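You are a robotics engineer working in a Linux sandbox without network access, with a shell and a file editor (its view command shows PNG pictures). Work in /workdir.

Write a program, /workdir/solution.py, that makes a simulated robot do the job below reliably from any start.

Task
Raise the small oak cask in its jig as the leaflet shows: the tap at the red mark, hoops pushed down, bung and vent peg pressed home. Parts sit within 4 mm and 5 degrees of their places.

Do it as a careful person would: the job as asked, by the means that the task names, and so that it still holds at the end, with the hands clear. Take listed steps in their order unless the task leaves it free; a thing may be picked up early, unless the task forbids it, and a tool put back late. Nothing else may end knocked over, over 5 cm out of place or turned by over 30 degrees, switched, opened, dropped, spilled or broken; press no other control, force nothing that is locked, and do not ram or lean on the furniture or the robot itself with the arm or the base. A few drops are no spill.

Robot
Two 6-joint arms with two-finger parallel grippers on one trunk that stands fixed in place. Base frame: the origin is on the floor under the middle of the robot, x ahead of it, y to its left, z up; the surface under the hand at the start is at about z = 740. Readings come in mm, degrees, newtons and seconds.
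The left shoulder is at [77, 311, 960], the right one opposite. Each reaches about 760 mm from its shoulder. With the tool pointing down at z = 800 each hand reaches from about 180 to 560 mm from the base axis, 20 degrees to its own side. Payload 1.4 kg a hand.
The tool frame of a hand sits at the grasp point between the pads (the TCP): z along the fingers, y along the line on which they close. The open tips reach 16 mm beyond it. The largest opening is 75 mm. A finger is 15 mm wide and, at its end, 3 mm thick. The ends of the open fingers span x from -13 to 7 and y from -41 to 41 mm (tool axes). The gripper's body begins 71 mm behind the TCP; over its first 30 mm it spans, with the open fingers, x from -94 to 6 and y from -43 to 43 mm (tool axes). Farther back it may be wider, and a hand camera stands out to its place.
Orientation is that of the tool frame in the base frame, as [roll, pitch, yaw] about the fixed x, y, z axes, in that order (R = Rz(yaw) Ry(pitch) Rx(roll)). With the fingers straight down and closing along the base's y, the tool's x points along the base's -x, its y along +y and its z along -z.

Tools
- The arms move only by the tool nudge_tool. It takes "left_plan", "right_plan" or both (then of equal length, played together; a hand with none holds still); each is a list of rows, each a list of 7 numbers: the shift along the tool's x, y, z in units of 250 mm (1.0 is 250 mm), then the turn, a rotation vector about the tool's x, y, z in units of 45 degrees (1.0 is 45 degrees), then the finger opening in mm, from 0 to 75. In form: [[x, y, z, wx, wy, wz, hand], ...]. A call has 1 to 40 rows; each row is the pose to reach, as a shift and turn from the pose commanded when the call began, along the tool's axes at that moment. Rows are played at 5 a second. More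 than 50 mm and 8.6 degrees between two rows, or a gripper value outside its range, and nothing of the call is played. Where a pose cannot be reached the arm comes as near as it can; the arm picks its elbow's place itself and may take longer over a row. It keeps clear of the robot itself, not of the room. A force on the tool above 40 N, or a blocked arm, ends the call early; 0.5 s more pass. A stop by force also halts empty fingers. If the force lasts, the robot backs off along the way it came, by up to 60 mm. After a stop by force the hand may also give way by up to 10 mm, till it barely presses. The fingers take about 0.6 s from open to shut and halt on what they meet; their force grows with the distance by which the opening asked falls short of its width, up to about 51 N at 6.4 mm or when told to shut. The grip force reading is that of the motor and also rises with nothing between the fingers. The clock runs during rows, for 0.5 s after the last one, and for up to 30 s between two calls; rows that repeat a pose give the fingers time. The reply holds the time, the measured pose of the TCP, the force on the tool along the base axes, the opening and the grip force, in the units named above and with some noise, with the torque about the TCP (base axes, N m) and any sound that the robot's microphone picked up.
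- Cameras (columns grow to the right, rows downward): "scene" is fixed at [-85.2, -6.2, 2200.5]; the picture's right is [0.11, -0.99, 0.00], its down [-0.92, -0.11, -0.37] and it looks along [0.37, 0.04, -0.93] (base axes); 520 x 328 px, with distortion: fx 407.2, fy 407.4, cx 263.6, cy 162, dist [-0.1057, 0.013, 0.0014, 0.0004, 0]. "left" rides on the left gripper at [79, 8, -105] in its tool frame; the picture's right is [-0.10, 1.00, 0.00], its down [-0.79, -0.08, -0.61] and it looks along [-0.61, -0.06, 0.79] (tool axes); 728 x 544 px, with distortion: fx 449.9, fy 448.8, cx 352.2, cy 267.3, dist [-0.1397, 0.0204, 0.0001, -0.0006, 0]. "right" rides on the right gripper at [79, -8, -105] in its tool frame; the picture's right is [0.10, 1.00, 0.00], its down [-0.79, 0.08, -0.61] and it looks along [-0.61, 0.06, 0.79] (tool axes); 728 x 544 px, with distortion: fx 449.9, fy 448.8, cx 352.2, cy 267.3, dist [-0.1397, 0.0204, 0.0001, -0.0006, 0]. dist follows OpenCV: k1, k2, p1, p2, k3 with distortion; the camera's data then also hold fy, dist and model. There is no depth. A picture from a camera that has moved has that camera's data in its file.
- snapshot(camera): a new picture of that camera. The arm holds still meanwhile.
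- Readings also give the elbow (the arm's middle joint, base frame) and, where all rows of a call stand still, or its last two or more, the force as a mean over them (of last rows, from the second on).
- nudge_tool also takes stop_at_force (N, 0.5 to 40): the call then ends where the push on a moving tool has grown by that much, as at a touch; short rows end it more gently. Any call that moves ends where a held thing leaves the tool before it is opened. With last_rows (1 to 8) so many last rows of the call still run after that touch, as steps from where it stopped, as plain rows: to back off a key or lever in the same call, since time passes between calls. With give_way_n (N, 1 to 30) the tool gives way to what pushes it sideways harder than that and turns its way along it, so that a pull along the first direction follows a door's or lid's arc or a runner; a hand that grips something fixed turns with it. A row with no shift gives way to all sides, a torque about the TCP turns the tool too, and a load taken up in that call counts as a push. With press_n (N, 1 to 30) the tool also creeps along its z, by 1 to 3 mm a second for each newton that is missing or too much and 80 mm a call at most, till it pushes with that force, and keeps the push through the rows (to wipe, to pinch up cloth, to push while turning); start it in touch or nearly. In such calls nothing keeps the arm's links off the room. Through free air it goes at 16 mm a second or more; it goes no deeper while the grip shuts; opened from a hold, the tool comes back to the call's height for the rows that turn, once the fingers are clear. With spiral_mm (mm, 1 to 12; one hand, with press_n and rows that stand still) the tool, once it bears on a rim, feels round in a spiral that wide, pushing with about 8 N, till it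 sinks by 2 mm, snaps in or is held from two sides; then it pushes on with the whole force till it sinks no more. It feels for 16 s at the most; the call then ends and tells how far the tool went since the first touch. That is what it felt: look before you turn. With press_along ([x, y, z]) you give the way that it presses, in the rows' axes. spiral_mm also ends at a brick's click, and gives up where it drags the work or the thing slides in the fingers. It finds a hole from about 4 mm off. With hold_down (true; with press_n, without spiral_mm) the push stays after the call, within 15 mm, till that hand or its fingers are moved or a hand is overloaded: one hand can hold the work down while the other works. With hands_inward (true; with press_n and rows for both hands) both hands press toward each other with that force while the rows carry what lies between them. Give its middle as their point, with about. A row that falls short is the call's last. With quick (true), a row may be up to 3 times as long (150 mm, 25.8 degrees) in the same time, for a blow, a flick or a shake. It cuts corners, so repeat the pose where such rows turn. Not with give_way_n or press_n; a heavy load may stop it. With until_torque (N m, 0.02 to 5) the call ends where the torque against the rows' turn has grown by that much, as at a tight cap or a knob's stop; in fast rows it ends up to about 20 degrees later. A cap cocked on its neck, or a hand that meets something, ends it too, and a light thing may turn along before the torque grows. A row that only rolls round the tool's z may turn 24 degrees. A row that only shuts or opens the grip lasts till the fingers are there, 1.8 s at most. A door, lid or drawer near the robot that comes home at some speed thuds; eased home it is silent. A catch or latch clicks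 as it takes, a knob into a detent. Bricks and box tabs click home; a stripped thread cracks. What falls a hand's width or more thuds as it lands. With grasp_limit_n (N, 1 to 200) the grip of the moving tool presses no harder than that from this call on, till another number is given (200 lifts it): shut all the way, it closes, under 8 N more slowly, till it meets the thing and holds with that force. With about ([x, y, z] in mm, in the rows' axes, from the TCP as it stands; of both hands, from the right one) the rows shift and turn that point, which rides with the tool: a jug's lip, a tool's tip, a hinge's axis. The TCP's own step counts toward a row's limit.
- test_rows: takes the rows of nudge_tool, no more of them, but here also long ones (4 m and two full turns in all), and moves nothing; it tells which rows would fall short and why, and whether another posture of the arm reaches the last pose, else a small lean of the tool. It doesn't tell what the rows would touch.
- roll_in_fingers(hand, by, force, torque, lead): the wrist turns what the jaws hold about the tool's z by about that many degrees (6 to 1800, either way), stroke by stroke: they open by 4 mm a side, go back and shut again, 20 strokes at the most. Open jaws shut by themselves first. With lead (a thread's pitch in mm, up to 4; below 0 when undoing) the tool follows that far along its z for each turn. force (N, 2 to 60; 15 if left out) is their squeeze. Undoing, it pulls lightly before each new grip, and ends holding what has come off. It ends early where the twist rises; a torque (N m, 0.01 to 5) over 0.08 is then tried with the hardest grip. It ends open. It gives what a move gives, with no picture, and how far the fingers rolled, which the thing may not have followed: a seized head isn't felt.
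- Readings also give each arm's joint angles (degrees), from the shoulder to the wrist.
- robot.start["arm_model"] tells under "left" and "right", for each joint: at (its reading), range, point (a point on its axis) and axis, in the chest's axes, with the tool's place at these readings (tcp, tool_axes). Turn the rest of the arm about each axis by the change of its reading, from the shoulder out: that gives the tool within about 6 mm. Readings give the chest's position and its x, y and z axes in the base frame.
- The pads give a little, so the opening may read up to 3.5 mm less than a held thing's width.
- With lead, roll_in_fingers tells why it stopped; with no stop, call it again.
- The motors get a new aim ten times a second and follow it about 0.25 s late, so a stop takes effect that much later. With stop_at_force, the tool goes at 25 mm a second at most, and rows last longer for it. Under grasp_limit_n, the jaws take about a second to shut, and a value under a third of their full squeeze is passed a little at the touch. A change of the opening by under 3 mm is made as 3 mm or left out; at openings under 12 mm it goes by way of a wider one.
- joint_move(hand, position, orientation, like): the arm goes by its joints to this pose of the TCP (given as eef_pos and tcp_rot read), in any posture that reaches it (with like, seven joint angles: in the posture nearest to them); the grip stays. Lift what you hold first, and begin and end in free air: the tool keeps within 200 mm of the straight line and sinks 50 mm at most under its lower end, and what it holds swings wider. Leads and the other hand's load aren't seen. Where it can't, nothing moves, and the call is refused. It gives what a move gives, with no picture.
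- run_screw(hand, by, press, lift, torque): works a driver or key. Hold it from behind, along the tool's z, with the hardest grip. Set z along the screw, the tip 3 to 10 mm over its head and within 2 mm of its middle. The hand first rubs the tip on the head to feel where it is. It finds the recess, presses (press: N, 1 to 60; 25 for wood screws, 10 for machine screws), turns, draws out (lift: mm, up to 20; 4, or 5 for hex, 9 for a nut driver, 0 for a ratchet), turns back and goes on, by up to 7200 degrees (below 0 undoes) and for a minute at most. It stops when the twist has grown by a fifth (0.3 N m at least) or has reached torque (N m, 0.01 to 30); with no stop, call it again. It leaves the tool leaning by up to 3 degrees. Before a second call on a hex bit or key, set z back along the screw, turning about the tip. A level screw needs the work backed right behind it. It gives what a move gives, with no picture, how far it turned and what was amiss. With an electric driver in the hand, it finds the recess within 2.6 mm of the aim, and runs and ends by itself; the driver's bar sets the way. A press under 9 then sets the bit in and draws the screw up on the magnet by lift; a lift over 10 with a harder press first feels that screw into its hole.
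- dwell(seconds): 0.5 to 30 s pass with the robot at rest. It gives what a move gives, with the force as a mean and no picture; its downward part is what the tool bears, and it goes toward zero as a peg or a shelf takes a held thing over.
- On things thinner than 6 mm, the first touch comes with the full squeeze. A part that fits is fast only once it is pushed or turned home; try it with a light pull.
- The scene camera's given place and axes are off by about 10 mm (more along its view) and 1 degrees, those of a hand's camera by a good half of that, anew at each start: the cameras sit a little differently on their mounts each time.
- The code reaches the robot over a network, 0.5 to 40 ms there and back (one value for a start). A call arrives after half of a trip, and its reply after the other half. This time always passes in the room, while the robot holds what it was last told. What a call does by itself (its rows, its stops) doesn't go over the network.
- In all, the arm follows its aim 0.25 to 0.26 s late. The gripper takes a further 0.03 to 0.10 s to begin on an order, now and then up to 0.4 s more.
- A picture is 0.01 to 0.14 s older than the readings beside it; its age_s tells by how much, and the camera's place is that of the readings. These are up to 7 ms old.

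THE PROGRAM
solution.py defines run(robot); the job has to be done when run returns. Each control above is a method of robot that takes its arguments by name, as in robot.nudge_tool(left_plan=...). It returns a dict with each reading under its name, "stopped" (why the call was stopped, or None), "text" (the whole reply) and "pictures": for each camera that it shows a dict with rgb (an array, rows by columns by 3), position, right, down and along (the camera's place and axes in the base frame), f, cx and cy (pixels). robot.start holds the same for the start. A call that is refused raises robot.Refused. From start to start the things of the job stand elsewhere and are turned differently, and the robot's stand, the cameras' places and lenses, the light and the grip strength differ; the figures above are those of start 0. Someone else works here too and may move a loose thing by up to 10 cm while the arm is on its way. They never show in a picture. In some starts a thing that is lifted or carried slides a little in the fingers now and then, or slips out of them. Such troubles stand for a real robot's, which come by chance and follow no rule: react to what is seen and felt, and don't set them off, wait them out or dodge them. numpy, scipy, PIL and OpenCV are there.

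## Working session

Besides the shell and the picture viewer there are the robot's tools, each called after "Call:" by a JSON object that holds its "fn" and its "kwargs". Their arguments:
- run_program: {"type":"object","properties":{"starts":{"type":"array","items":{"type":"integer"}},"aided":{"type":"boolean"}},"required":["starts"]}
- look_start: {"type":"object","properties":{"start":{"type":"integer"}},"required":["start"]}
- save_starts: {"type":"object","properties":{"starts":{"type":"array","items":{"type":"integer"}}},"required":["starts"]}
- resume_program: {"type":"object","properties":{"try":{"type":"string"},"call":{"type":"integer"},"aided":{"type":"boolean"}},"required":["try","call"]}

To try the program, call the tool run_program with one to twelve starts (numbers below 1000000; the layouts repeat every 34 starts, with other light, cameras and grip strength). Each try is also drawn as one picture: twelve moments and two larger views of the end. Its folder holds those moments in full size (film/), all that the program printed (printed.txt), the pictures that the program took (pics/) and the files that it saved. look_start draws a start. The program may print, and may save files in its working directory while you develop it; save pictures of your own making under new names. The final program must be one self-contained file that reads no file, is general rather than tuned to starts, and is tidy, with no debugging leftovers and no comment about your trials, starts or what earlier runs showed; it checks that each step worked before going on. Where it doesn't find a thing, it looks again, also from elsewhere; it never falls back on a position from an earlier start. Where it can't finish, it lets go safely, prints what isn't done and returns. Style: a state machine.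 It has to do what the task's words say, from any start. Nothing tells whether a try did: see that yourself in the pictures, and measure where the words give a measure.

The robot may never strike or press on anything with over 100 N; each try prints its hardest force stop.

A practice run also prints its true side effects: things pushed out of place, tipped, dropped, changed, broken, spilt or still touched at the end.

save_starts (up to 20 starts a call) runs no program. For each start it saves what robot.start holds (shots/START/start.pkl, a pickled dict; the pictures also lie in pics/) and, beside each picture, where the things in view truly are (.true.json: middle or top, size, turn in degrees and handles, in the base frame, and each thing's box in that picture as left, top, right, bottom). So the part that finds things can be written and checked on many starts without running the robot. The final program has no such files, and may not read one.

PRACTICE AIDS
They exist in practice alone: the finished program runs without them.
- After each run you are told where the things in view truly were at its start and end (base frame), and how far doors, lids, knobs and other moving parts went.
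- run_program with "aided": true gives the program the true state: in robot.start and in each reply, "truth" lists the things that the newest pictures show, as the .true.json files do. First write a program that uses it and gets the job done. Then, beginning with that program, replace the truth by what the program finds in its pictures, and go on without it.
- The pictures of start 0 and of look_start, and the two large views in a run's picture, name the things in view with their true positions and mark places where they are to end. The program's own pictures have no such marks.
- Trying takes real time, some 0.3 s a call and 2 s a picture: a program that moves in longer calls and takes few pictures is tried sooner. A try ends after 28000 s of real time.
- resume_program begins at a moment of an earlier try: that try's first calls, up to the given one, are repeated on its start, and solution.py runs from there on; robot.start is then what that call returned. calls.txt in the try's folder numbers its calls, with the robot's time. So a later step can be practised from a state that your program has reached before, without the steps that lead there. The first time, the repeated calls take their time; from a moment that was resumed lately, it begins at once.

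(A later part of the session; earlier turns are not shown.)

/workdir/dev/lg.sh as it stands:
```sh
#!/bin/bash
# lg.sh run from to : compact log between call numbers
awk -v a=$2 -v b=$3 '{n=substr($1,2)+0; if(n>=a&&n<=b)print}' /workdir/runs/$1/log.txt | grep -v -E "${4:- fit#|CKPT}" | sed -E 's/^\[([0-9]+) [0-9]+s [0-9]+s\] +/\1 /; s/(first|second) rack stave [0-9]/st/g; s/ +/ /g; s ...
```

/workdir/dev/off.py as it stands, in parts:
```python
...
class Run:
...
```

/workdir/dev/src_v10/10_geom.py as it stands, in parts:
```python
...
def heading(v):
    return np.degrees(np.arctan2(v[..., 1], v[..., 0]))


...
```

```bash
cd /workdir/dev; ./lg.sh 054_start56 0 70 "CKPT" 170 | head -90; ls ../runs/054_start56/pics | head -80 | tr '\n' ' '
```

```text
0 STATE survey
000_left.json 000_left.png 000_right.json 000_right.png 000_scene.json 000_scene.png 007_left.json 007_left.png 010_left.json 010_left.png 014_left.json 014_left.png 017_left.json 017_left.png 021_left.json 021_left.png 025_left.json 025_left.png 029_left.json 029_left.png 033_left.json 033_left.png 037_left.json 037_left.png 042_left.json 042_left.png 047_right.json 047_right.png 051_right.json 051_right.png 055_right.json 055_right.png 058_right.json 058_right.png 062_right.json 062_right.png 066_right.json 066_right.png 071_right.json 071_right.png 075_right.json 075_right.png 081_left.json 081_left.png 085_left.json 085_left.png 088_left.json 088_left.png 091_left.json 091_left.png 095_left.json 095_left.png 100_right.json 100_right.png 103_right.json 103_right.png 107_right.json 107_right.png 110_right.json 110_right.png 113_right.json 113_right.png 117_right.json 117_right.png 120_right.json 120_right.png 124_right.json 124_right.png 129_right.json 129_right.png 136_left.json 136_left.png 140_left.json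 140_left.png 143_left.json 143_left.png 146_left.json 146_left.png 151_right.json 151_right.png 
```

View /workdir/runs/054_start56/film.png

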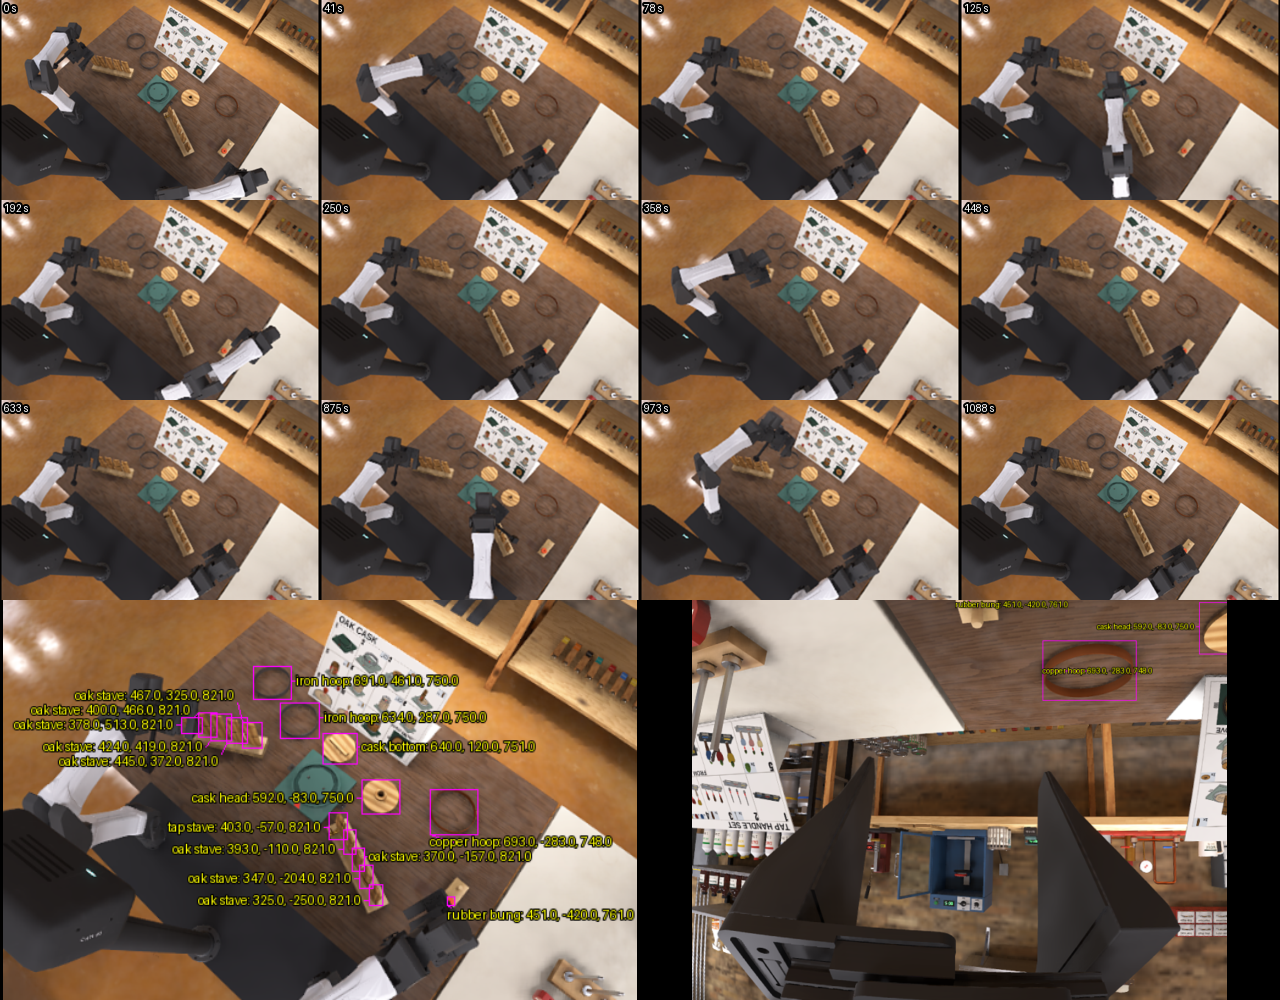

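```bash
cd /workdir/dev; head -c 5000 ../runs/054_start56/log.txt; grep -c . ../runs/054_start56/log.txt; cat off.py; cat show.py; cat pv.py
```

```text
[0 0s 0s] STATE survey
[105 238s 28s] TROUBLE survey 1 Trouble('not found: second rack, tap stave, copper hoop, head')
[105 238s 28s] STATE recover
[105 238s 28s] STATE survey
[190 448s 49s] TROUBLE survey 2 Trouble('not found: tap stave')
[190 448s 49s] STATE recover
[190 448s 49s] STATE survey
[251 575s 51s] TROUBLE survey 3 Trouble('not found: tap stave')
[251 575s 51s] STATE recover
[251 575s 51s] STATE survey
[312 703s 54s] TROUBLE survey 4 Trouble('not found: tap stave')
[312 703s 54s] STATE recover
[312 703s 54s] STATE survey
[373 830s 56s] TROUBLE survey 5 Trouble('not found: tap stave')
[373 830s 56s] STATE recover
[373 830s 56s] STATE survey
[434 958s 59s] TROUBLE survey 6 Trouble('not found: tap stave')
[434 958s 59s] STATE recover
[434 958s 59s] STATE survey
[495 1085s 61s] TROUBLE survey 7 Trouble('not found: tap stave')
[495 1085s 61s] STATE give_up
[495 1085s 61s] STATE finish
[497 1087s 61s] END unsurveyed
23
from core import *
import glob,os,json,re
SH={k:v for k,v in list(globals().items()) if isinstance(v,Shape)}
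def unsh(s):
    if isinstance(s,str): return SH[s]
    o=Shape(); o.planes,o.kinds,o.tubes,o.edges=s[1:5]; o._cover(s[5]); return o
class Run:
    def __init__(s,name):
        s.dir=glob.glob('/workdir/runs/%s*'%name)[0] if not os.path.isdir('/workdir/runs/'+name) else '/workdir/runs/'+name
        D=pickle.load(open(s.dir+'/fits.pkl','rb')); s.fits,s.log=D[:2]
        s.files=sorted([f for f in glob.glob(s.dir+'/pics/*.png') if not os.path.basename(f).startswith('000')],key=lambda f:int(os.path.basename(f).split('_')[0]))
        s.snaps=[int(l.split()[0]) for l in open(s.dir+'/calls.txt') if 'snapshot' in l]
        ks=[v[0]['k'] for r in s.fits for v in r['views'] if 'k' in v[0]]; s.skip=len(s.files)-1-max(ks) if ks and 'RESUME' in open(s.dir+('/log.txt' if os.path.exists(s.dir+'/log.txt') else '/printed.txt')).read(300) else 0
        if len(D)>2: s.skip=len(s.files)-D[2]
        s.start=int(s.dir.split('start')[-1].split('_')[0])
    def rgb(s,meta):
        n,c=meta['id'].split('_'); n=int(n)
        f=s.dir+'/pics/000_%s.png'%c if n==0 else s.files[meta['k']+s.skip if 'k' in meta else s.snaps.index(n)]
        return cv2.imread(f)[:,:,::-1].copy()
    def view(s,meta,at,hand): 
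        v=View(dict(meta,rgb=s.rgb(meta)),at,hand); v.meta=meta; return v
    def survey(s):
        V,jig,cal=s.log[0]; st=pickle.load(open('/workdir/shots/%d/start.pkl'%(s.start%34),'rb')); cell=Cell(SimpleNamespace(start=st))
        for h,a in cell.arms.items(): a.calibration.values,a.calibration.sightings,a.calibration.mounts=cal[h]
        cell.add('jig',JIG,jig); out=[]
        for meta,at,hand,q,bl in V:
            v=s.view(meta,at,hand); v.q=q; v.fingers=hand_shape(75); v.blockers=[Body(n,unsh(x),p) for n,x,p in bl]; v.cover(cell.own_hand(v)); out.append(v)
        return cell,out
    def show(s,k,scale=1,crop=None,after=True):
        r=s.fits[k]; B=[Body(n,unsh(x),p1 if after else p0) for n,x,p0,p1 in r['B']]; out=[]
        for (meta,at,hand,sc),at1 in zip(r['views'],r['after']):
            v=s.view(meta,at1 if after else at,hand); im=overlay(v,[B[i] for i in r['bodies']],[B[i] for i in sc],scale,crop)
            cv2.putText(im:=np.ascontiguousarray(im),'#%d %s'%(k,meta['id']),(4,34),0,0.55,(0,255,255),1,cv2.LINE_AA); out.append(im)
        return out
def refit(r,k,sig=None,pre=None):
    rec=r.fits[k]; B=[Body(n,unsh(x),p0.copy()) for n,x,p0,p1 in rec['B']]; V=[]; SC={}
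    for meta,at,hand,sc in rec['views']:
        v=r.view(meta,at.copy(),hand); V.append(v); SC[v]=[B[i] for i in sc]
    get=lambda key:V[key[1]] if key[0]=='v' else B[key[1]]
    L=[];C=[]
    for j,(keys,sigma,frame,co) in enumerate(rec['loose']):
        t=get(keys[0]); p=inv(t.pose)@frame
        if j==0 and pre is not None: t.pose=t.pose@pre
        l=Loose(t,sig if sig is not None and j==0 else sigma,p,[get(x) for x in keys[1:]]); L.append(l)
        if co: C.append(l)
    res=fit(V,[B[i] for i in rec['bodies']],lambda v:SC[v],L,C); return res,L,B,V,SC
from off import *
r=Run(sys.argv[1]); ks=[]
for a in sys.argv[2:]:
    if a.startswith('-'): continue
    ks+=list(range(int(a.split(':')[0]),int(a.split(':')[1]))) if ':' in a else [int(a)]
o=dict(a[1:].split('=') for a in sys.argv[2:] if a.startswith('-'))
sc=float(o.get('s',1)); crop=tuple(map(int,o['c'].split(','))) if 'c' in o else None
ims=[im[:int(440*sc)] if not crop else im for k in ks for im in r.show(k,sc,crop,not o.get('b'))]
sheet(ims,'/workdir/pics/a.png',int(o.get('n',2)),None,float(o.get('z',1)))
from off import *
r=Run(sys.argv[1]); ims=[]
for n in map(int,sys.argv[2:]):
    k=min(range(len(r.snaps)),key=lambda i:abs(r.snaps[i]-n)); im=gam(cv2.imread(r.files[k]),0.75); im=np.ascontiguousarray(cv2.resize(im,None,fx=0.6,fy=0.6,interpolation=cv2.INTER_AREA))
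    cv2.putText(im,'%d %s'%(r.snaps[k],os.path.basename(r.files[k])),(4,16),0,0.5,(0,255,255),1,cv2.LINE_AA); ims.append(im)
sheet(ims,'/workdir/pics/a.png',3,None,1)
```

```bash
cd /workdir/dev; cat > t66.py <<'E'
from off import *
r=Run('054_start56')
for k,f in enumerate(r.fits):
    b=f['B'][f['bodies'][0]]
    print(k,f['call'],f['by'],b[0],b[3][:3,3].round(),round(float(heading(b[3][:,0]))),[round(x['share'],2) for x in f['res']],[v[0]['id'] for v in f['views']])
    if f['call']>190: break
E
python t66.py | grep -v sight_fingers | cut -c1-175 | head -110
```

```text
2 14 sight_jig jig [480.  94. 732.] -2 [np.float64(0.97)] ['014_left']
3 14 sight_jig jig [480.  94. 732.] -2 [np.float64(0.97)] ['014_left']
5 17 sight_jig jig [482.  87. 733.] -2 [np.float64(0.99)] ['017_left']
6 17 sight_jig jig [482.  87. 733.] -2 [np.float64(0.99)] ['017_left']
8 20 sight_jig jig [502.  92. 738.] -1 [np.float64(0.98)] ['020_left']
9 20 sight_jig jig [502.  92. 738.] -1 [np.float64(0.98)] ['020_left']
11 23 sight_jig jig [507.  86. 740.] 0 [np.float64(0.98)] ['023_left']
12 23 sight_jig jig [507.  86. 740.] 0 [np.float64(0.98)] ['023_left']
14 26 sight_jig jig [505.  87. 739.] 0 [np.float64(0.97)] ['026_left']
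15 26 sight_jig jig [505.  87. 739.] 0 [np.float64(0.98)] ['026_left']
16 29 sight_jig jig [506.  89. 740.] 0 [np.float64(0.99)] ['029_left']
17 29 sight_jig jig [506.  89. 740.] 0 [np.float64(0.99)] ['029_left']
18 33 sight_jig jig [508.  89. 740.] 0 [np.float64(0.97)] ['033_left']
19 33 sight_jig jig [508.  89. 740.] 0 [np.float64(0.98)] ['033_left']
21 49 sight_jig jig [483.  77. 727.] 2 [np.float64(0.17)] ['049_right']
22 49 sight_jig jig [483.  77. 727.] 2 [np.float64(0.16)] ['049_right']
24 52 sight_jig jig [484.  83. 728.] 1 [np.float64(0.61)] ['052_right']
25 52 sight_jig jig [484.  83. 728.] 1 [np.float64(0.6)] ['052_right']
27 56 sight_jig jig [487.  66. 724.] 1 [np.float64(0.15)] ['056_right']
28 56 sight_jig jig [487.  66. 724.] 1 [np.float64(0.13)] ['056_right']
30 59 sight_jig jig [487.  63. 729.] 2 [np.float64(0.37)] ['059_right']
31 59 sight_jig jig [487.  63. 729.] 2 [np.float64(0.47)] ['059_right']
32 60 refine first rack [436. 418. 740.] -65 [np.float64(0.73), np.float64(0.95), np.float64(0.93), np.float64(0.87), np.float64(0.9), np.float64(0.94)] ['005_left', '000_left
33 60 refine first rack [439. 418. 740.] 115 [np.float64(0.56), np.float64(0.36), np.float64(0.46), np.float64(0.6), np.float64(0.46), np.float64(0.56)] ['005_left', '000_left
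34 60 refine second rack [ 373. -151.  740.] -120 [np.float64(0.46), np.float64(0.84), np.float64(0.49), np.float64(0.15), np.float64(0.0), np.float64(0.84)] ['014_left', '023
35 60 refine second rack [ 388. -171.  740.] 64 [np.float64(0.62), np.float64(0.02), np.float64(0.0), np.float64(0.77), np.float64(0.7), np.float64(0.58)] ['014_left', '023_le
36 60 refine second rack [ 371. -151.  740.] -121 [np.float64(0.42), np.float64(0.81), np.float64(0.42), np.float64(0.04), np.float64(0.0), np.float64(0.86)] ['023_left', '014
37 60 refine second rack [ 375. -161.  740.] 54 [np.float64(0.2), np.float64(0.53), np.float64(0.0), np.float64(0.3), np.float64(0.35), np.float64(0.52)] ['000_right', '023_le
38 60 refine second rack [ 373. -148.  740.] -120 [np.float64(0.44), np.float64(0.8), np.float64(0.45), np.float64(0.09), np.float64(0.0), np.float64(0.84)] ['014_left', '023_
39 60 refine second rack [ 376. -158.  740.] 55 [np.float64(0.21), np.float64(0.52), np.float64(0.0), np.float64(0.22), np.float64(0.38), np.float64(0.51)] ['014_left', '000_r
40 60 refine second rack [ 343. -190.  740.] -129 [np.float64(0.14), np.float64(0.69), np.float64(0.28), np.float64(0.0), np.float64(0.29), np.float64(0.0)] ['023_left', '014_
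41 60 refine second rack [ 343. -196.  740.] 50 [np.float64(0.13), np.float64(0.0), np.float64(0.02), np.float64(0.0), np.float64(0.2), np.float64(0.44)] ['000_right', '023_le
42 60 refine second rack [ 342. -192.  740.] -130 [np.float64(0.14), np.float64(0.66), np.float64(0.27), np.float64(0.0), np.float64(0.47), np.float64(0.01)] ['000_right', '01
43 60 refine second rack [ 347. -212.  740.] 49 [np.float64(0.17), np.float64(0.2), np.float64(0.0), np.float64(0.0), np.float64(0.43), np.float64(0.34)] ['000_right', '023_le
44 60 refine first iron hoop [651. 287. 740.] 0 [np.float64(1.0)] ['008_left', '014_left', '023_left']
45 60 refine second iron hoop [709. 463. 740.] 0 [np.float64(0.74)] ['008_left', '005_left', '049_right']
46 60 refine copper hoop [531. 511. 740.] 0 [np.float64(0.07)] ['008_left', '059_right', '005_left']
47 60 refine bottom [ 333. -215.  740.] 0 [np.float64(0.13)] ['000_right', '043_right', '014_left']
48 60 refine bottom [658. 118. 740.] 8 [np.float64(0.46)] ['017_left', '052_right', '049_right']
49 60 refine bottom [608. -82. 741.] 10 [np.float64(0.37)] ['046_right', '029_left', '040_right']
50 60 refine head [ 334. -215.  740.] 0 [np.float64(0.14)] ['000_right', '043_right', '014_left']
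51 60 refine head [667. 118. 738.] 0 [np.float64(0.62)] ['017_left', '052_right', '011_left']
52 60 refine head [611. -86. 740.] 0 [np.float64(0.4)] ['046_right', '029_left', '040_right']
53 60 refine tray [ 460. -411.  740.] 0 [np.float64(0.47), np.float64(0.51), np.float64(0.06)] ['000_right', '037_right', '043_right']
54 60 refine tray [ 460. -411.  740.] 0 [np.float64(0.47), np.float64(0.51), np.float64(0.06)] ['000_right', '037_right', '043_right']
55 60 refine tray [ 460. -395.  739.] -2 [np.float64(0.37), np.float64(0.38), np.float64(0.34)] ['000_right', '037_right', '043_right']
56 60 refine tray [ 460. -395.  739.] -2 [np.float64(0.37), np.float64(0.38), np.float64(0.34)] ['000_right', '037_right', '043_right']
57 60 refine tray [520. 515. 740.] -63 [np.float64(0.1), np.float64(0.23), np.float64(0.26)] ['059_right', '005_left', '008_left']
58 60 refine tray [538. 545. 740.] 6 [np.float64(0.03), np.float64(0.19), np.float64(0.0)] ['008_left', '005_left', '059_right']
59 94 sight_jig jig [484.  81. 727.] 2 [np.float64(0.45)] ['094_right']
60 94 sight_jig jig [484.  81. 727.] 2 [np.float64(0.38)] ['094_right']
61 97 sight_jig jig [486.  80. 724.] 1 [np.float64(0.23)] ['097_right']
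62 97 sight_jig jig [486.  80. 724.] 1 [np.float64(0.36)] ['097_right']
63 100 sight_jig jig [486.  72. 727.] 2 [np.float64(0.47)] ['100_right']
64 100 sight_jig jig [486.  72. 727.] 2 [np.float64(0.48)] ['100_right']
65 104 sight_jig jig [486.  62. 724.] 2 [np.float64(0.24)] ['104_right']
66 104 sight_jig jig [486.  62. 724.] 2 [np.float64(0.25)] ['104_right']
67 105 refine second rack [ 354. -168.  740.] -116 [np.float64(0.22), np.float64(0.71), np.float64(0.62), np.float64(0.46), np.float64(0.44), np.float64(0.33)] ['000_right', '
68 105 refine second rack [ 371. -168.  740.] 60 [np.float64(0.2), np.float64(0.2), np.float64(0.47), np.float64(0.46), np.float64(0.2), np.float64(0.31)] ['000_right', '043_r
69 105 refine second rack [ 379. -147.  740.] -125 [np.float64(0.2), np.float64(0.16), np.float64(0.15), np.float64(0.04), np.float64(0.0), np.float64(0.68)] ['082_right', '10
70 105 refine second rack [ 378. -149.  740.] 51 [np.float64(0.16), np.float64(0.42), np.float64(0.58), np.float64(0.0), np.float64(0.54), np.float64(0.05)] ['082_right', '104
71 105 refine second rack [ 351. -169.  740.] -116 [np.float64(0.21), np.float64(0.86), np.float64(0.66), np.float64(0.42), np.float64(0.28), np.float64(0.3)] ['000_right', '0
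72 105 refine second rack [ 350. -169.  740.] 61 [np.float64(0.14), np.float64(0.27), np.float64(0.19), np.float64(0.24), np.float64(0.14), np.float64(0.35)] ['000_right', '04
73 105 refine bottom [ 320. -244.  740.] 1 [np.float64(0.11)] ['082_right', '000_right', '043_right']
74 105 refine bottom [576. -98. 740.] 2 [np.float64(0.36)] ['046_right', '040_right', '029_left']
75 105 refine bottom [657. 118. 740.] 7 [np.float64(0.7)] ['075_left', '072_left', '097_right']
76 105 refine bottom [657. 118. 740.] 8 [np.float64(0.72)] ['017_left', '075_left', '100_right']
77 105 refine bottom [657. 118. 740.] 44 [np.float64(0.71)] ['017_left', '075_left', '100_right']
78 105 refine bottom [657. 118. 740.] 80 [np.float64(0.7)] ['017_left', '075_left', '100_right']
79 105 refine bottom [657. 118. 740.] 116 [np.float64(0.71)] ['017_left', '075_left', '100_right']
80 105 refine bottom [657. 118. 740.] 153 [np.float64(0.7)] ['017_left', '075_left', '100_right']
81 105 refine head [598. -94. 739.] 0 [np.float64(0.36)] ['046_right', '100_right', '029_left']
82 105 refine head [ 319. -241.  740.] 0 [np.float64(0.11)] ['082_right', '000_right', '043_right']
83 105 refine tray [ 462. -410.  739.] -1 [np.float64(0.72), np.float64(0.69), np.float64(0.0)] ['000_right', '037_right', '085_right']
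86 135 sight_jig jig [482.  69. 722.] 2 [np.float64(0.32)] ['135_right']
87 135 sight_jig jig [482.  69. 722.] 2 [np.float64(0.21)] ['135_right']
88 139 sight_jig jig [485.  76. 726.] 2 [np.float64(0.31)] ['139_right']
89 139 sight_jig jig [485.  76. 726.] 2 [np.float64(0.45)] ['139_right']
90 142 sight_jig jig [486.  79. 730.] 2 [np.float64(0.9)] ['142_right']
91 142 sight_jig jig [486.  79. 730.] 2 [np.float64(0.87)] ['142_right']
92 145 sight_jig jig [505.  89. 734.] 0 [np.float64(0.99)] ['145_right']
93 145 sight_jig jig [505.  89. 734.] 0 [np.float64(0.99)] ['145_right']
94 146 refine second rack [ 385. -160.  740.] -115 [np.float64(0.27), np.float64(0.91), np.float64(0.8), np.float64(0.83), np.float64(0.74), np.float64(0.14)] ['123_right', '1
95 146 refine second rack [ 398. -156.  740.] 67 [np.float64(0.17), np.float64(0.26), np.float64(0.3), np.float64(0.43), np.float64(0.47), np.float64(0.52)] ['123_right', '119
96 146 refine second rack [ 386. -161.  740.] -115 [np.float64(0.28), np.float64(0.91), np.float64(0.8), np.float64(0.83), np.float64(0.68), np.float64(0.13)] ['123_right', '1
97 146 refine second rack [ 389. -185.  740.] 67 [np.float64(0.27), np.float64(0.29), np.float64(0.08), np.float64(0.09), np.float64(0.2), np.float64(0.21)] ['123_right', '119
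98 146 refine second rack [ 384. -158.  740.] -115 [np.float64(0.28), np.float64(0.92), np.float64(0.8), np.float64(0.8), np.float64(0.55), np.float64(0.01)] ['123_right', '11
99 146 refine second rack [ 400. -155.  740.] 67 [np.float64(0.17), np.float64(0.25), np.float64(0.29), np.float64(0.45), np.float64(0.47), np.float64(0.49)] ['123_right', '11
100 146 refine second rack [ 364. -206.  740.] -115 [np.float64(0.23), np.float64(0.67), np.float64(0.79), np.float64(0.75), np.float64(0.26), np.float64(0.16)] ['123_right', 
101 146 refine second rack [ 379. -207.  740.] 68 [np.float64(0.28), np.float64(0.06), np.float64(0.37), np.float64(0.31), np.float64(0.44), np.float64(0.46)] ['123_right', '1
102 146 refine second rack [ 409. -111.  740.] -115 [np.float64(0.22), np.float64(0.07), np.float64(0.79), np.float64(0.8), np.float64(0.76), np.float64(0.47)] ['123_right', '
103 146 refine second rack [ 416. -112.  740.] 65 [np.float64(0.23), np.float64(0.33), np.float64(0.54), np.float64(0.53), np.float64(0.58), np.float64(0.06)] ['123_right', '1
104 146 refine second rack [ 366. -208.  740.] -114 [np.float64(0.22), np.float64(0.66), np.float64(0.8), np.float64(0.72), np.float64(0.03), np.float64(0.1)] ['123_right', '1
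105 146 refine second rack [ 378. -208.  740.] 68 [np.float64(0.27), np.float64(0.24), np.float64(0.36), np.float64(0.16), np.float64(0.44), np.float64(0.46)] ['123_right', '1
106 146 refine second rack [ 409. -110.  740.] -115 [np.float64(0.21), np.float64(0.08), np.float64(0.81), np.float64(0.8), np.float64(0.73), np.float64(0.51)] ['123_right', '
107 146 refine second rack [ 419. -109.  740.] 66 [np.float64(0.23), np.float64(0.27), np.float64(0.53), np.float64(0.53), np.float64(0.57), np.float64(0.08)] ['123_right', '1
108 146 refine second rack [ 359. -208.  740.] -116 [np.float64(0.42), np.float64(0.41), np.float64(0.25), np.float64(0.53), np.float64(0.74), np.float64(0.0)] ['123_right', '
109 146 refine second rack [ 360. -255.  740.] 70 [np.float64(0.16), np.float64(0.9), np.float64(0.53), np.float64(0.3), np.float64(0.32), np.float64(0.6)] ['123_right', '119_
110 146 refine second rack [ 385. -161.  740.] -115 [np.float64(0.46), np.float64(0.91), np.float64(0.8), np.float64(0.86), np.float64(0.83), np.float64(0.06)] ['129_right', '
111 146 refine second rack [ 395. -161.  740.] 65 [np.float64(0.4), np.float64(0.0), np.float64(0.48), np.float64(0.55), np.float64(0.51), np.float64(0.48)] ['129_right', '119
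112 146 refine second rack [ 381. -158.  740.] -115 [np.float64(0.41), np.float64(0.45), np.float64(0.51), np.float64(0.32), np.float64(0.59), np.float64(0.74)] ['123_right', 
113 146 refine second rack [ 398. -158.  740.] 70 [np.float64(0.16), np.float64(0.03), np.float64(0.13), np.float64(0.53), np.float64(0.31), np.float64(0.32)] ['129_right', '1
114 146 refine second rack [ 386. -160.  740.] -115 [np.float64(0.44), np.float64(0.92), np.float64(0.8), np.float64(0.84), np.float64(0.7), np.float64(0.13)] ['123_right', '1
115 146 refine second rack [ 389. -156.  740.] 65 [np.float64(0.77), np.float64(0.07), np.float64(0.39), np.float64(0.53), np.float64(0.53), np.float64(0.61)] ['129_right', '1
116 146 refine copper hoop [ 323. -499.  740.] 0 [np.float64(0.33)] ['119_left', '000_left', '000_right']
117 146 refine copper hoop [271. 434. 740.] 0 [np.float64(0.01)] ['000_left', '135_right', '110_left']
118 146 refine copper hoop [ 706. -285.  740.] 0 [np.float64(0.99)] ['126_right', '123_right', '129_right']
119 146 refine head [608. -86. 739.] 0 [np.float64(0.86)] ['132_right', '126_right', '145_right']
120 180 sight_jig jig [503.  86. 741.] 0 [np.float64(0.97)] ['180_right']
121 180 sight_jig jig [503.  86. 741.] 0 [np.float64(0.97)] ['180_right']
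```

```bash
cd /workdir/dev; python show.py 054_start56 22 25 28 31 60 62 -s=0.8 -n=2
```

```text
(no output)
```

View /workdir/pics/a.png

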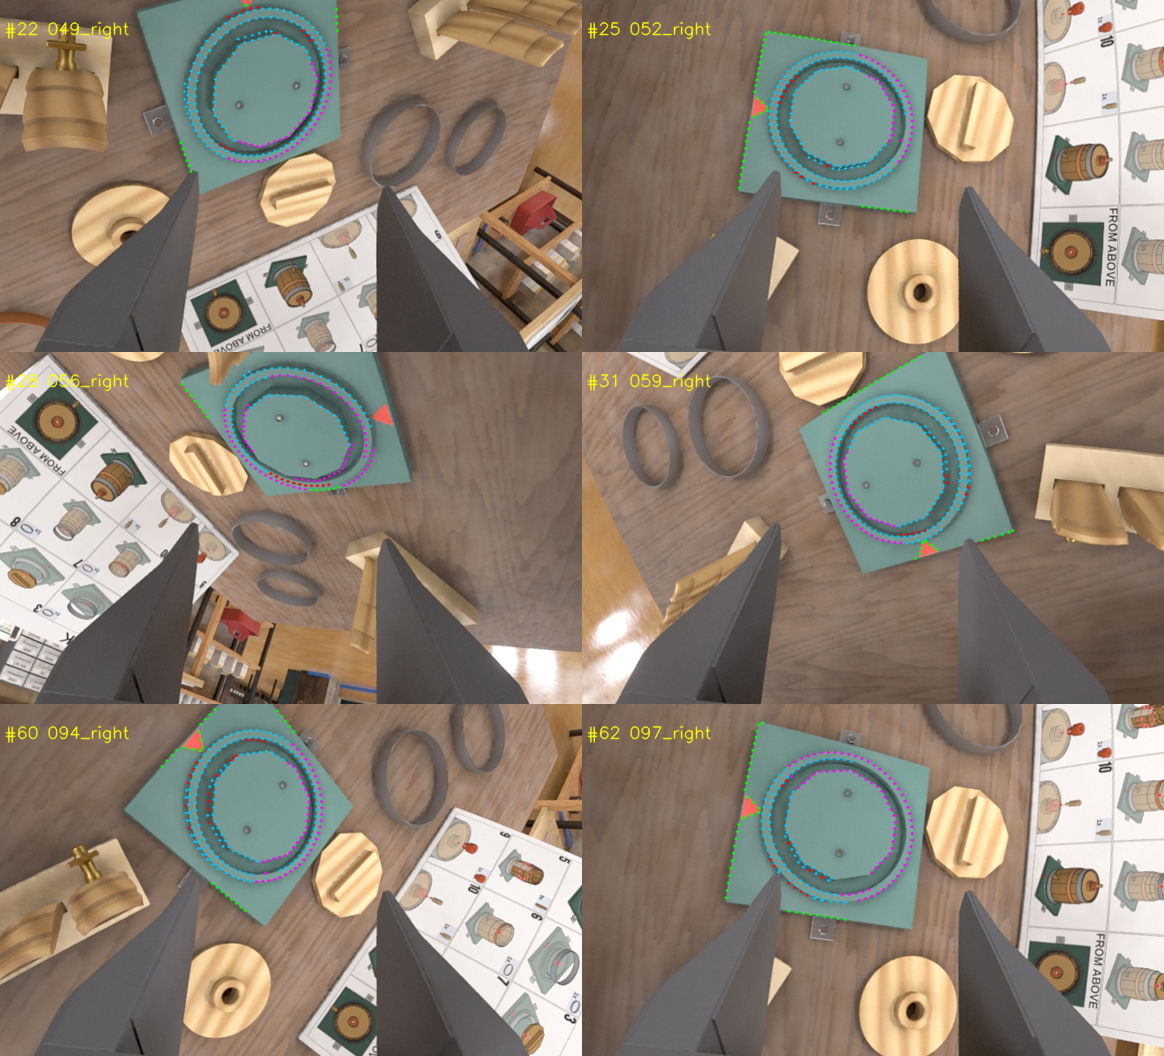

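```bash
cd /workdir/dev; cat src/40_sight.py; sed -n 85,144p src/20_kin.py
```

```text
# ---------------------------------------------------------------- sight

class View:
    """One picture, and the pose of the camera that took it."""

    def __init__(self, picture, at, hand=None):
        self.rgb = picture["rgb"]
        self.pose, self.hand, self.astray = at, hand, False
        self.focal = np.array([picture["f"], picture.get("fy", picture["f"])], np.float32)
        self.centre = np.array([picture["cx"], picture["cy"]], np.float32)
        self.lens = [float(k) for k in picture.get("dist", [0] * 5)]
        self.size = np.array([self.rgb.shape[1], self.rgb.shape[0] * (0.79 if hand else 1)])
        self.covered = np.zeros(self.rgb.shape[:2], np.uint8)

    @lru_cache(4)
    def light(self):
        """The picture in linear light, and its logarithm."""
        linear = cv2.GaussianBlur(cv2.LUT(self.rgb, np.float32(np.linspace(0, 1, 256) ** 2.2)), (0, 0), 0.7)
        return linear, cv2.log(255 * cv2.pow(linear, 1 / 2.2) + 8)

    def cover(self, blocks):
        """Marks the pixels that convex blocks hide, each given by its corners."""
        for corners in blocks:
            outline = cv2.convexHull(self.project(corners).astype(np.int32))
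            cv2.fillConvexPoly(self.covered, outline, 1)
            cv2.polylines(self.covered, [outline], True, 1, 8)

    def pixels(self, points):
        """Where points given in the camera's frame appear."""
        depth = np.maximum(points[..., 2], 1.0)
        x, y = points[..., 0] / depth, points[..., 1] / depth
        r = np.minimum(x * x + y * y, 2.0)
        k1, k2, p1, p2, k3 = self.lens
        gain = 1 + r * (k1 + r * (k2 + r * k3))
        bent = [x * gain + 2 * p1 * x * y + p2 * (r + 2 * x * x), y * gain + p1 * (r + 2 * y * y) + 2 * p2 * x * y]
        return np.stack(bent, -1) * self.focal + self.centre

    def project(self, points):
        return self.pixels(apply(inv(self.pose), points))

    def inside(self, pixels, border=5):
        return ((pixels > border) & (pixels < self.size - border)).all(-1)

    @lru_cache(32)
    def materials(self):
        """How likely each material is at each pixel (0 to 255); a hand camera's picture is halved for this."""
        tones = self.light()[1] @ TO_TONES.astype(np.float32)
        pixels, shown = self.shows(np.stack(grid(np.arange(230, 740, 9), np.arange(-480, 560, 9), [TABLE]), -1))
        bare = sample(tones, pixels[None, shown if shown.sum() > 50 else slice(None)])[0]
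        common = np.median(bare, 0)
        for _ in range(3):
            common = np.median(bare[np.argsort(norm((bare - common) * [0.2, 1, 1]))[:len(bare) // 2]], 0)
        tones = (cv2.pyrDown(tones) if self.hand else tones) - common
        odds = []
        for kind, tone in enumerate(np.float32(TONES)):
            away = tones - tone
            away[..., 0] -= np.clip(away[..., 0], 0.2 * (kind == KIND["table"]), TOP_LIGHT)
            odds.append(cv2.pow(1 + (away * away) @ np.float32([0.2, 0.055, 0.07]) ** -2 / 6, -5))
        return np.uint8(255 * np.array(odds) / (sum(odds) + 0.003))

    def chance(self, kinds, pixels):
        """How likely it is that the pixels show one of some materials."""
        return sample(self.materials()[kinds].sum(0, np.float32), pixels / (2 if self.hand else 1)) / 255

    def shows(self, points):
        """Pixels of points, and which of them lie in the picture and clear of the fingers."""
        seen = apply(inv(self.pose), points)
        pixels = self.pixels(seen)
        shown = self.inside(pixels) & (norm(seen[..., :2]) < 1.3 * seen[..., 2])
        return pixels, shown & (sample(self.covered, pixels.reshape(-1, pixels.shape[-2], 2)).reshape(shown.shape) == 0)

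    @lru_cache(3)
    def slopes(self, blur):
        """Steps of log colour to the right and downward, at a scale of so many pixels."""
        soft = cv2.GaussianBlur(self.light()[1], (0, 0), blur)
        return [cv2.Sobel(soft, -1, dx, 1 - dx, ksize=1, scale=1.25 * np.hypot(blur, 1.5)) for dx in (1, 0)]


def sample(image, pixels):
    pixels = np.ascontiguousarray(pixels, np.float32)
    return cv2.remap(image, pixels, None, cv2.INTER_LINEAR, borderMode=cv2.BORDER_REPLICATE)


def cast(scene, eye, rays):
    """Depth, material and normal of what each ray meets first, the table included."""
    depth = np.where(rays[:, 2] < -1e-3, (TABLE - eye[2]) / np.minimum(rays[:, 2], -1e-3), 1e4)
    beyond = off_table(eye + rays * depth[:, None])
    kind, normal = np.where(beyond, KIND["unknown"], KIND["table"]), np.tile(UP, (len(rays), 1))
    for body in scene:
        R = body.pose[:3, :3]
        t, material, facing = body.shape.cast(apply(inv(body.pose), eye), rays @ R)
        closer = t < depth
        depth[closer], kind[closer], normal[closer] = t[closer], material[closer], facing[closer] @ R.T
    return depth, kind, normal


def expect(view, body, scene, most=420):
    """The edges of a body that should show in a view, each with the colour step to look for."""
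    to_camera = inv(view.pose) @ body.pose
    points, along = body.shape.outline(inv(to_camera)[:3, 3])
    seen, along = apply(to_camera, points), along @ to_camera[:3, :3].T
    across = np.cross(unit(seen), along)
    keep = np.flatnonzero((seen[:, 2] > 40) & view.inside(view.pixels(seen)) & (norm(across) > 0.25))
    keep = keep[np.linspace(0, len(keep) - 1, min(len(keep), 2 * most)).astype(int)]
    points, seen, along, across = points[keep], seen[keep], along[keep], unit(across[keep])
    reach = norm(seen)
    probes = unit(seen) + np.multiply.outer(np.array([0.4, -0.4, 2.2, -2.2]) / view.focal[0], across)
    depth, kind, normal = cast(scene, view.pose[:3, 3], unit(probes).reshape(-1, 3) @ view.pose[:3, :3].T)
    depth, kind, normal = depth.reshape(4, -1), kind.reshape(4, -1), normal.reshape(4, -1, 3)
    shown = np.abs(np.minimum(depth[0], depth[1]) - reach) < 2.5
    differs = (kind[0] != kind[1]) | (np.abs(depth[0] - depth[1]) > 4) | ((normal[0] * normal[1]).sum(1) < 0.8)
    vague = kind == KIND["unknown"]
    clean = (kind[:2] == kind[2:]).all(0) & (depth > reach + np.where(vague, 25, -12)).all(0)
    colour = COLOURS[kind] + TOP_LIGHT * normal[..., 2:]
    step = (colour[0] + colour[2] - colour[1] - colour[3]) / 2
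    light = step.mean(1, keepdims=True)
    probe = unit((step - light) / 0.08 ** 2 + light / 0.33 ** 2)
    signed = ((kind[0] != kind[1]) | (np.abs(light[:, 0]) > 0.17)) & ~vague.any(0)
    probe[~signed] = unit([1, 1, 1])
    pixels = view.pixels(seen)
    tangent = unit(view.pixels(seen + along) - pixels)
    normal = np.c_[-tangent[:, 1], tangent[:, 0]]
    normal *= np.sign(((view.pixels(seen + across) - pixels) * normal).sum(1))[:, None]
    keep = np.flatnonzero(shown & differs & clean)
    keep = keep[np.linspace(0, len(keep) - 1, min(len(keep), most)).astype(int)]
    return SimpleNamespace(
        view=view, body=body, points=points[keep], pixels=pixels[keep], normal=normal[keep], probe=probe[keep],
        size=np.clip((step * probe).sum(1) * signed, 0.25, 0.6)[keep], signed=signed[keep], firm=(kind[0] != kind[1])[keep])


def measure(edges, reach):
    """Adds to expected edges the four likeliest offsets (pixels along their normals) and their strengths."""
    count = len(edges.points)
    steps = np.arange(-reach - 1, reach + 2)
    tangent = edges.normal[:, ::-1] * [-1, 1]
    at = (edges.pixels[:, None, None] + edges.normal[:, None, None] * steps[:, None, None]
          + tangent[:, None, None] * np.linspace(-2.4, 2.4, 5)[:, None]).reshape(count, -1, 2)
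    linear, log = [sample(image, at).reshape(count, -1, 5, 3).mean(2) for image in edges.view.light()]
    response = ((log[:, 2:] - log[:, :-2]) * edges.probe[:, None]).sum(2) / (0.3 * edges.size[:, None])
    response = np.where(edges.signed[:, None], response, np.abs(response))
    peak = np.where((response == ndimage.maximum_filter1d(response, 3, axis=1)) & (response > 0.3), response, 0)
    peak[:, [0, -1]] = 0
    rows, best = np.arange(count)[:, None], np.argsort(-peak, axis=1)[:, :4]
    edges.strength = np.minimum(peak[rows, best], 1) ** 1.5 * np.where(edges.firm, 1, 0.6)[:, None]
    best = np.clip(best, 2, 2 * reach - 2)
    change = (linear[:, 2:] - linear[:, :-2]) / (linear.mean(1, keepdims=True) + 1e-3)
    curve = np.stack([(change[rows, best + k] * change[rows, best]).sum(2) for k in range(-2, 3)], -1)
    top = curve[..., 1:4].argmax(-1) + 1
    a, b, c = [np.take_along_axis(curve, (top + k)[..., None], -1)[..., 0] for k in (-1, 0, 1)]
    edges.offset = best + top - 2 - reach + np.clip(0.5 * (c - a) / np.maximum(2 * b - a - c, 1e-9), -0.7, 0.7)
    return edges


class Loose:
    """Lets the pose of a body or a view vary: by so many mm and degrees (one sigma) in a pivot frame."""

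    def __init__(self, thing, sigma, pivot=np.eye(4), riders=()):
        self.thing, self.sigma = thing, np.asarray(sigma, float)
        self.frame = thing.pose @ pivot
        self.seats = {item: inv(self.frame) @ item.pose for item in (thing, *riders)}
        self.state, self.covariance = np.zeros(6), np.eye(6)

    def poses(self, item, states):
        return self.frame @ twist(states * self.sigma) @ self.seats[item]

    def set(self, state):
        self.state = state
        for item in self.seats:
            item.pose = self.poses(item, state)

    def moves(self, edges):
        return edges.view in self.seats or edges.body in self.seats

    def pixels(self, edges, states):
        camera, body = [self.poses(item, states) if item in self.seats else item.pose for item in (edges.view, edges.body)]
        return edges.view.pixels(apply(inv(camera) @ body, edges.points))


def thin(edges, count):
    """The firmest edges, at most so many."""
    order = np.flatnonzero(edges.firm if edges.firm.sum() > 25 else np.ones_like(edges.firm))
    order = order[np.linspace(0, len(order) - 1, min(len(order), count)).astype(int)]
    return SimpleNamespace(**{k: v[order] if isinstance(v, np.ndarray) else v for k, v in vars(edges).items()})


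def agreement(edges, pixels, blur):
    """How well the picture shows the expected steps at each set of pixels, summed over the edges."""
    right, down = [sample(slope, pixels) for slope in edges.view.slopes(blur)]
    response = ((right * edges.normal[:, :1] + down * edges.normal[:, 1:]) * edges.probe).sum(-1) / edges.size
    response = np.where(edges.signed, response, 0.5 * np.abs(response))
    return (np.clip(response, -0.2, 0.8) * edges.view.inside(pixels, 2)).sum(-1)


def close_in(loose, expected):
    """Coarse step: draws poses from the prior and closes in on those that suit the pictures best."""
    expected = [thin(e, max(30, 130 // len(expected))) for e in expected]
    rng = np.random.default_rng(0)
    states = np.r_[[loose.state], rng.normal(size=(2500, 6)) * 1.2]
    for blur, spread in ((5.0, 0.3), (3.0, 0.15), (2.0, 0.07), (1.5, 0.0)):
        score = sum(agreement(e, loose.pixels(e, states), blur) for e in expected) - 0.25 * (states ** 2).sum(1)
        best = states[np.argsort(-score)[:30]]
        states = np.r_[best, best[(rng.random(1200) ** 2 * 30).astype(int)] + spread * rng.normal(size=(1200, 6))]
    loose.set(best[0])


def shares(residual, strength, scale):
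    weight = strength * np.exp(-0.5 * (residual / scale) ** 2)
    return weight / (weight.sum(1, keepdims=True) + 0.12)


def fit(views, bodies, scene, loose, coarse=()):
    """Moves the loose things until the edges of the bodies lie on the edges in the pictures.

    scene(view) lists all that the view may show. Returns for each body the share of its edges against other
    materials that were found, their number, and the share found of the fainter edges within it.
    """
    def expected(wanted=lambda view, body: True):
        pairs = [(view, body) for view in views for body in bodies if wanted(view, body)]
        return [e for e in (expect(view, body, scene(view)) for view, body in pairs) if len(e.points) > 3]

    for k, item in enumerate(coarse):
        unsure = [thing for later in coarse[k + 1:] for thing in later.seats]
        edges = expected(lambda view, body: (body in item.seats) != (view in item.seats) and body not in unsure)
        if edges:
            close_in(item, edges)
    nudges = np.r_[np.zeros((1, 6)), 1e-3 * np.eye(6)]
    size = 6 * len(loose)
    for reach, scales in ((11, (5, 4, 3, 2.5)), (6, (2, 1.5, 1.2, 1.2, 1.2))):
        marks = [measure(e, reach) for e in expected()]
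        for scale in scales:
            A, b = np.eye(size), -np.concatenate([np.zeros(0)] + [item.state for item in loose])
            for e in marks:
                J = np.zeros((len(e.points), size))
                for k, item in enumerate(loose):
                    if item.moves(e):
                        moved = item.pixels(e, item.state + nudges)
                        J[:, 6 * k:6 * k + 6] = 1e3 * ((moved[1:] - moved[0]) * e.normal).sum(-1).T
                now = ((e.view.project(apply(e.body.pose, e.points)) - e.pixels) * e.normal).sum(1)
                residual = e.offset - now[:, None]
                e.found = shares(residual, e.strength, scale)
                weight = e.found / (0.8 * scale ** 2)
                A += (J.T * weight.sum(1)) @ J
                b += J.T @ (weight * residual).sum(1)
            covariance = inv(A)
            for k, item in enumerate(loose):
                part = slice(6 * k, 6 * k + 6)
                item.set(item.state + (1.3 if scale > 1.2 else 1) * covariance[part] @ b)
                item.covariance = covariance[part, part] * np.outer(item.sigma, item.sigma)
    result = {}
    for body in bodies:
        found, firm = np.hstack([np.zeros((2, 0))] + [[e.found.sum(1), e.firm] for e in marks if e.body is body])
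        share, faint, overall = [(found * part).sum() / (0.88 * part.sum() + 2) for part in (firm, 1 - firm, 1 + 0 * firm)]
        result[body] = SimpleNamespace(share=share, faint=faint, overall=overall, count=int(firm.sum()))
    return result


def mosaic(views, x, y, z, kinds):
    """Maps at height z of how likely some materials are, and of how well each place was seen."""
    points = np.stack(grid(x, y, [TABLE + z]), -1).reshape(len(x), len(y), 3)
    likely, weight = np.zeros((len(kinds), len(x), len(y))), np.full((len(x), len(y)), 1e-3)
    for view in views:
        pixels, shown = view.shows(points)
        steep = shown * unit(view.pose[:3, 3] - points)[..., 2] ** 3
        likely += [steep * view.chance(WOODS if kind in WOODS else [kind], pixels) for kind in kinds]
        weight += steep
    return np.float32(likely / weight), weight


def candidates(views, shape, yaws, middle, reach, count, rest=np.eye(4), step=2.5):
    """The likeliest poses of a shape that rests on the table in a given way, from the colours in the views."""
    x, y = [np.arange(c - r, c + r, step) for c, r in zip(middle, reach)]
    corners = apply(rest, shape.corners)
    _, width, height = np.ptp(corners, axis=0)
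    kinds = sorted({*shape.kinds, *(tube[4] for tube in shape.tubes)} - {KIND["unknown"]})
    likely, weight = mosaic(views, x, y, corners[:, 2].min() + 0.6 * height, kinds + [KIND["oak"]])
    hidden = np.float32(np.where(weight < 0.01, 0.35, 0.5 * likely[-1]))
    size = int((norm(corners[:, :2]).max() + 0.5 * height + 14) / step)
    down = np.stack(grid(*[np.arange(-size, size + 1) * step] * 2, [-1e4]), -1)
    scores = []
    for yaw in yaws:
        back = inv(turn(2, yaw) @ rest)
        depth, kind, _ = [a.reshape(2 * size + 1, -1) for a in shape.cast(apply(back, UP * 1e4), unit(down) @ back[:3, :3].T)]
        solid = np.isfinite(depth)
        gap = ndimage.distance_transform_edt(~solid) * step
        around = np.minimum(gap / (0.5 * height), 1) * (gap < 0.5 * height + 12)
        score = 0
        for material, alike in zip(kinds, likely):
            on = solid & (kind == material)
            inside, outside = [cv2.filter2D(image, -1, np.float32(part / max(part.sum(), 1)), borderType=cv2.BORDER_CONSTANT)
                               for image, part in ((alike + hidden, on), (alike, around))]
            score = score + (inside - outside) * (1 if on.sum() > 0.1 * solid.sum() else 0.3)
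        scores.append(score)
    scores, found = np.array(scores), []
    while len(found) < count and scores.max() > 0.12:
        k, i, j = np.unravel_index(scores.argmax(), scores.shape)
        found.append((on_table(x[i], y[j], yaws[k]) @ rest, scores[k, i, j]))
        scores[:, np.hypot(x[:, None] - x[i], y - y[j]) < max(12, 0.3 * width)] = 0
    return found
    MEAN = np.r_[np.zeros(18), 0.0, 0.0, 0.45, 0.3]
    SIGMA = np.r_[1, 1.5, 1.5, 1.5, 1.5, 2, 3.3, 3.3, 6.5, 0.33, 0.33, 0.33, 6, 6, 6, 1.2, 1.2, 1.2, 0.25, 0.25, 0.4, 0.4]

    def __init__(self, kinematics, hand):
        self.kinematics, self.nominal = kinematics, nominal_mount(hand)
        self.values, self.sightings, self.mounts = self.MEAN.copy(), [], []
        self.covariance = np.diag(self.SIGMA ** 2)

    def mount(self, values=None):
        return self.nominal @ twist((self.values if values is None else values)[..., 6:12])

    def _base(self, values):
        return shift(*self.kinematics.base) @ twist(values[..., 12:18]) @ shift(*-self.kinematics.base)

    def _bend(self, q, values):
        T, points, axes = self.kinematics.forward(q)
        mass = T[..., :3, :3] @ [-40.0, 0.0, -120.0] + T[..., :3, 3]
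        torque = -0.011 * np.cross(axes, mass[..., None, :] - points)[..., 2]
        zero = 0 * values[..., :1]
        return values[..., :6] + torque * np.concatenate([zero, values[..., 18:], zero], -1)

    def tool(self, q, values=None):
        values = self.values if values is None else values
        return self._base(values) @ self.kinematics.tool(q + self._bend(q, values))

    def solve(self, T):
        """Readings at which the tool is at T, and how many degrees they keep from the nearest limit."""
        true, room = self.kinematics.solve(inv(self._base(self.values)) @ T)
        q = true - self._bend(true - self._bend(true, self.values), self.values)
        return q, np.min([self.kinematics.room(q), room + 4, q[..., 2] - 12, self.MOST_PITCH - q[..., 3]], 0)

    def doubt(self, q):
        """One sigma of the camera's pose at q, in the camera's frame."""
        trials = self.values + np.linalg.cholesky(self.covariance).T
        return np.sqrt((untwist(inv(self.tool(q) @ self.mount()) @ self.tool(q, trials) @ self.mount(trials)) ** 2).sum(0))

    def update(self, jig, jig_sigma):
        """Refits the unknowns, with the jig free to move on the table by jig_sigma; returns the jig's pose."""
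        sigma = np.r_[self.SIGMA, jig_sigma]
        state = np.r_[(self.values - self.MEAN) / self.SIGMA, 0, 0, 0]
        for _ in range(6):
            trials = (state + np.r_[np.zeros((1, 25)), 1e-4 * np.eye(25)]) * sigma
            values = trials[:, :22] + self.MEAN
            jigs = jig @ shift(trials[:, 22], trials[:, 23], 0) @ turn(2, trials[:, 24])
            errors = [(untwist(inv(seen) @ self.mount(values)), weight) for seen, weight in self.mounts]
            errors += [(untwist(inv(jigs @ seen) @ self.tool(q, values) @ self.mount(values)), weight)
                       for q, seen, weight in self.sightings]
            errors = [error @ weight for error, weight in errors]
            errors = np.hstack([np.zeros((26, 0))] + [error / (1 + (error[0] ** 2).sum() / 20) ** 0.5 for error in errors])
            J = (errors[1:] - errors[0]).T * 1e4
            covariance = inv(J.T @ J + np.eye(25))
            state = state - covariance @ (J.T @ errors[0] + state)
        self.values = self.MEAN + state[:22] * self.SIGMA
        self.covariance = covariance[:22, :22] * np.outer(self.SIGMA, self.SIGMA)
        x, y, yaw = state[22:] * jig_sigma
        return jig @ shift(x, y, 0) @ turn(2, yaw)


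def weight_of(covariance, floor):
    return np.linalg.cholesky(inv(covariance + np.diag(np.square(floor))))
```

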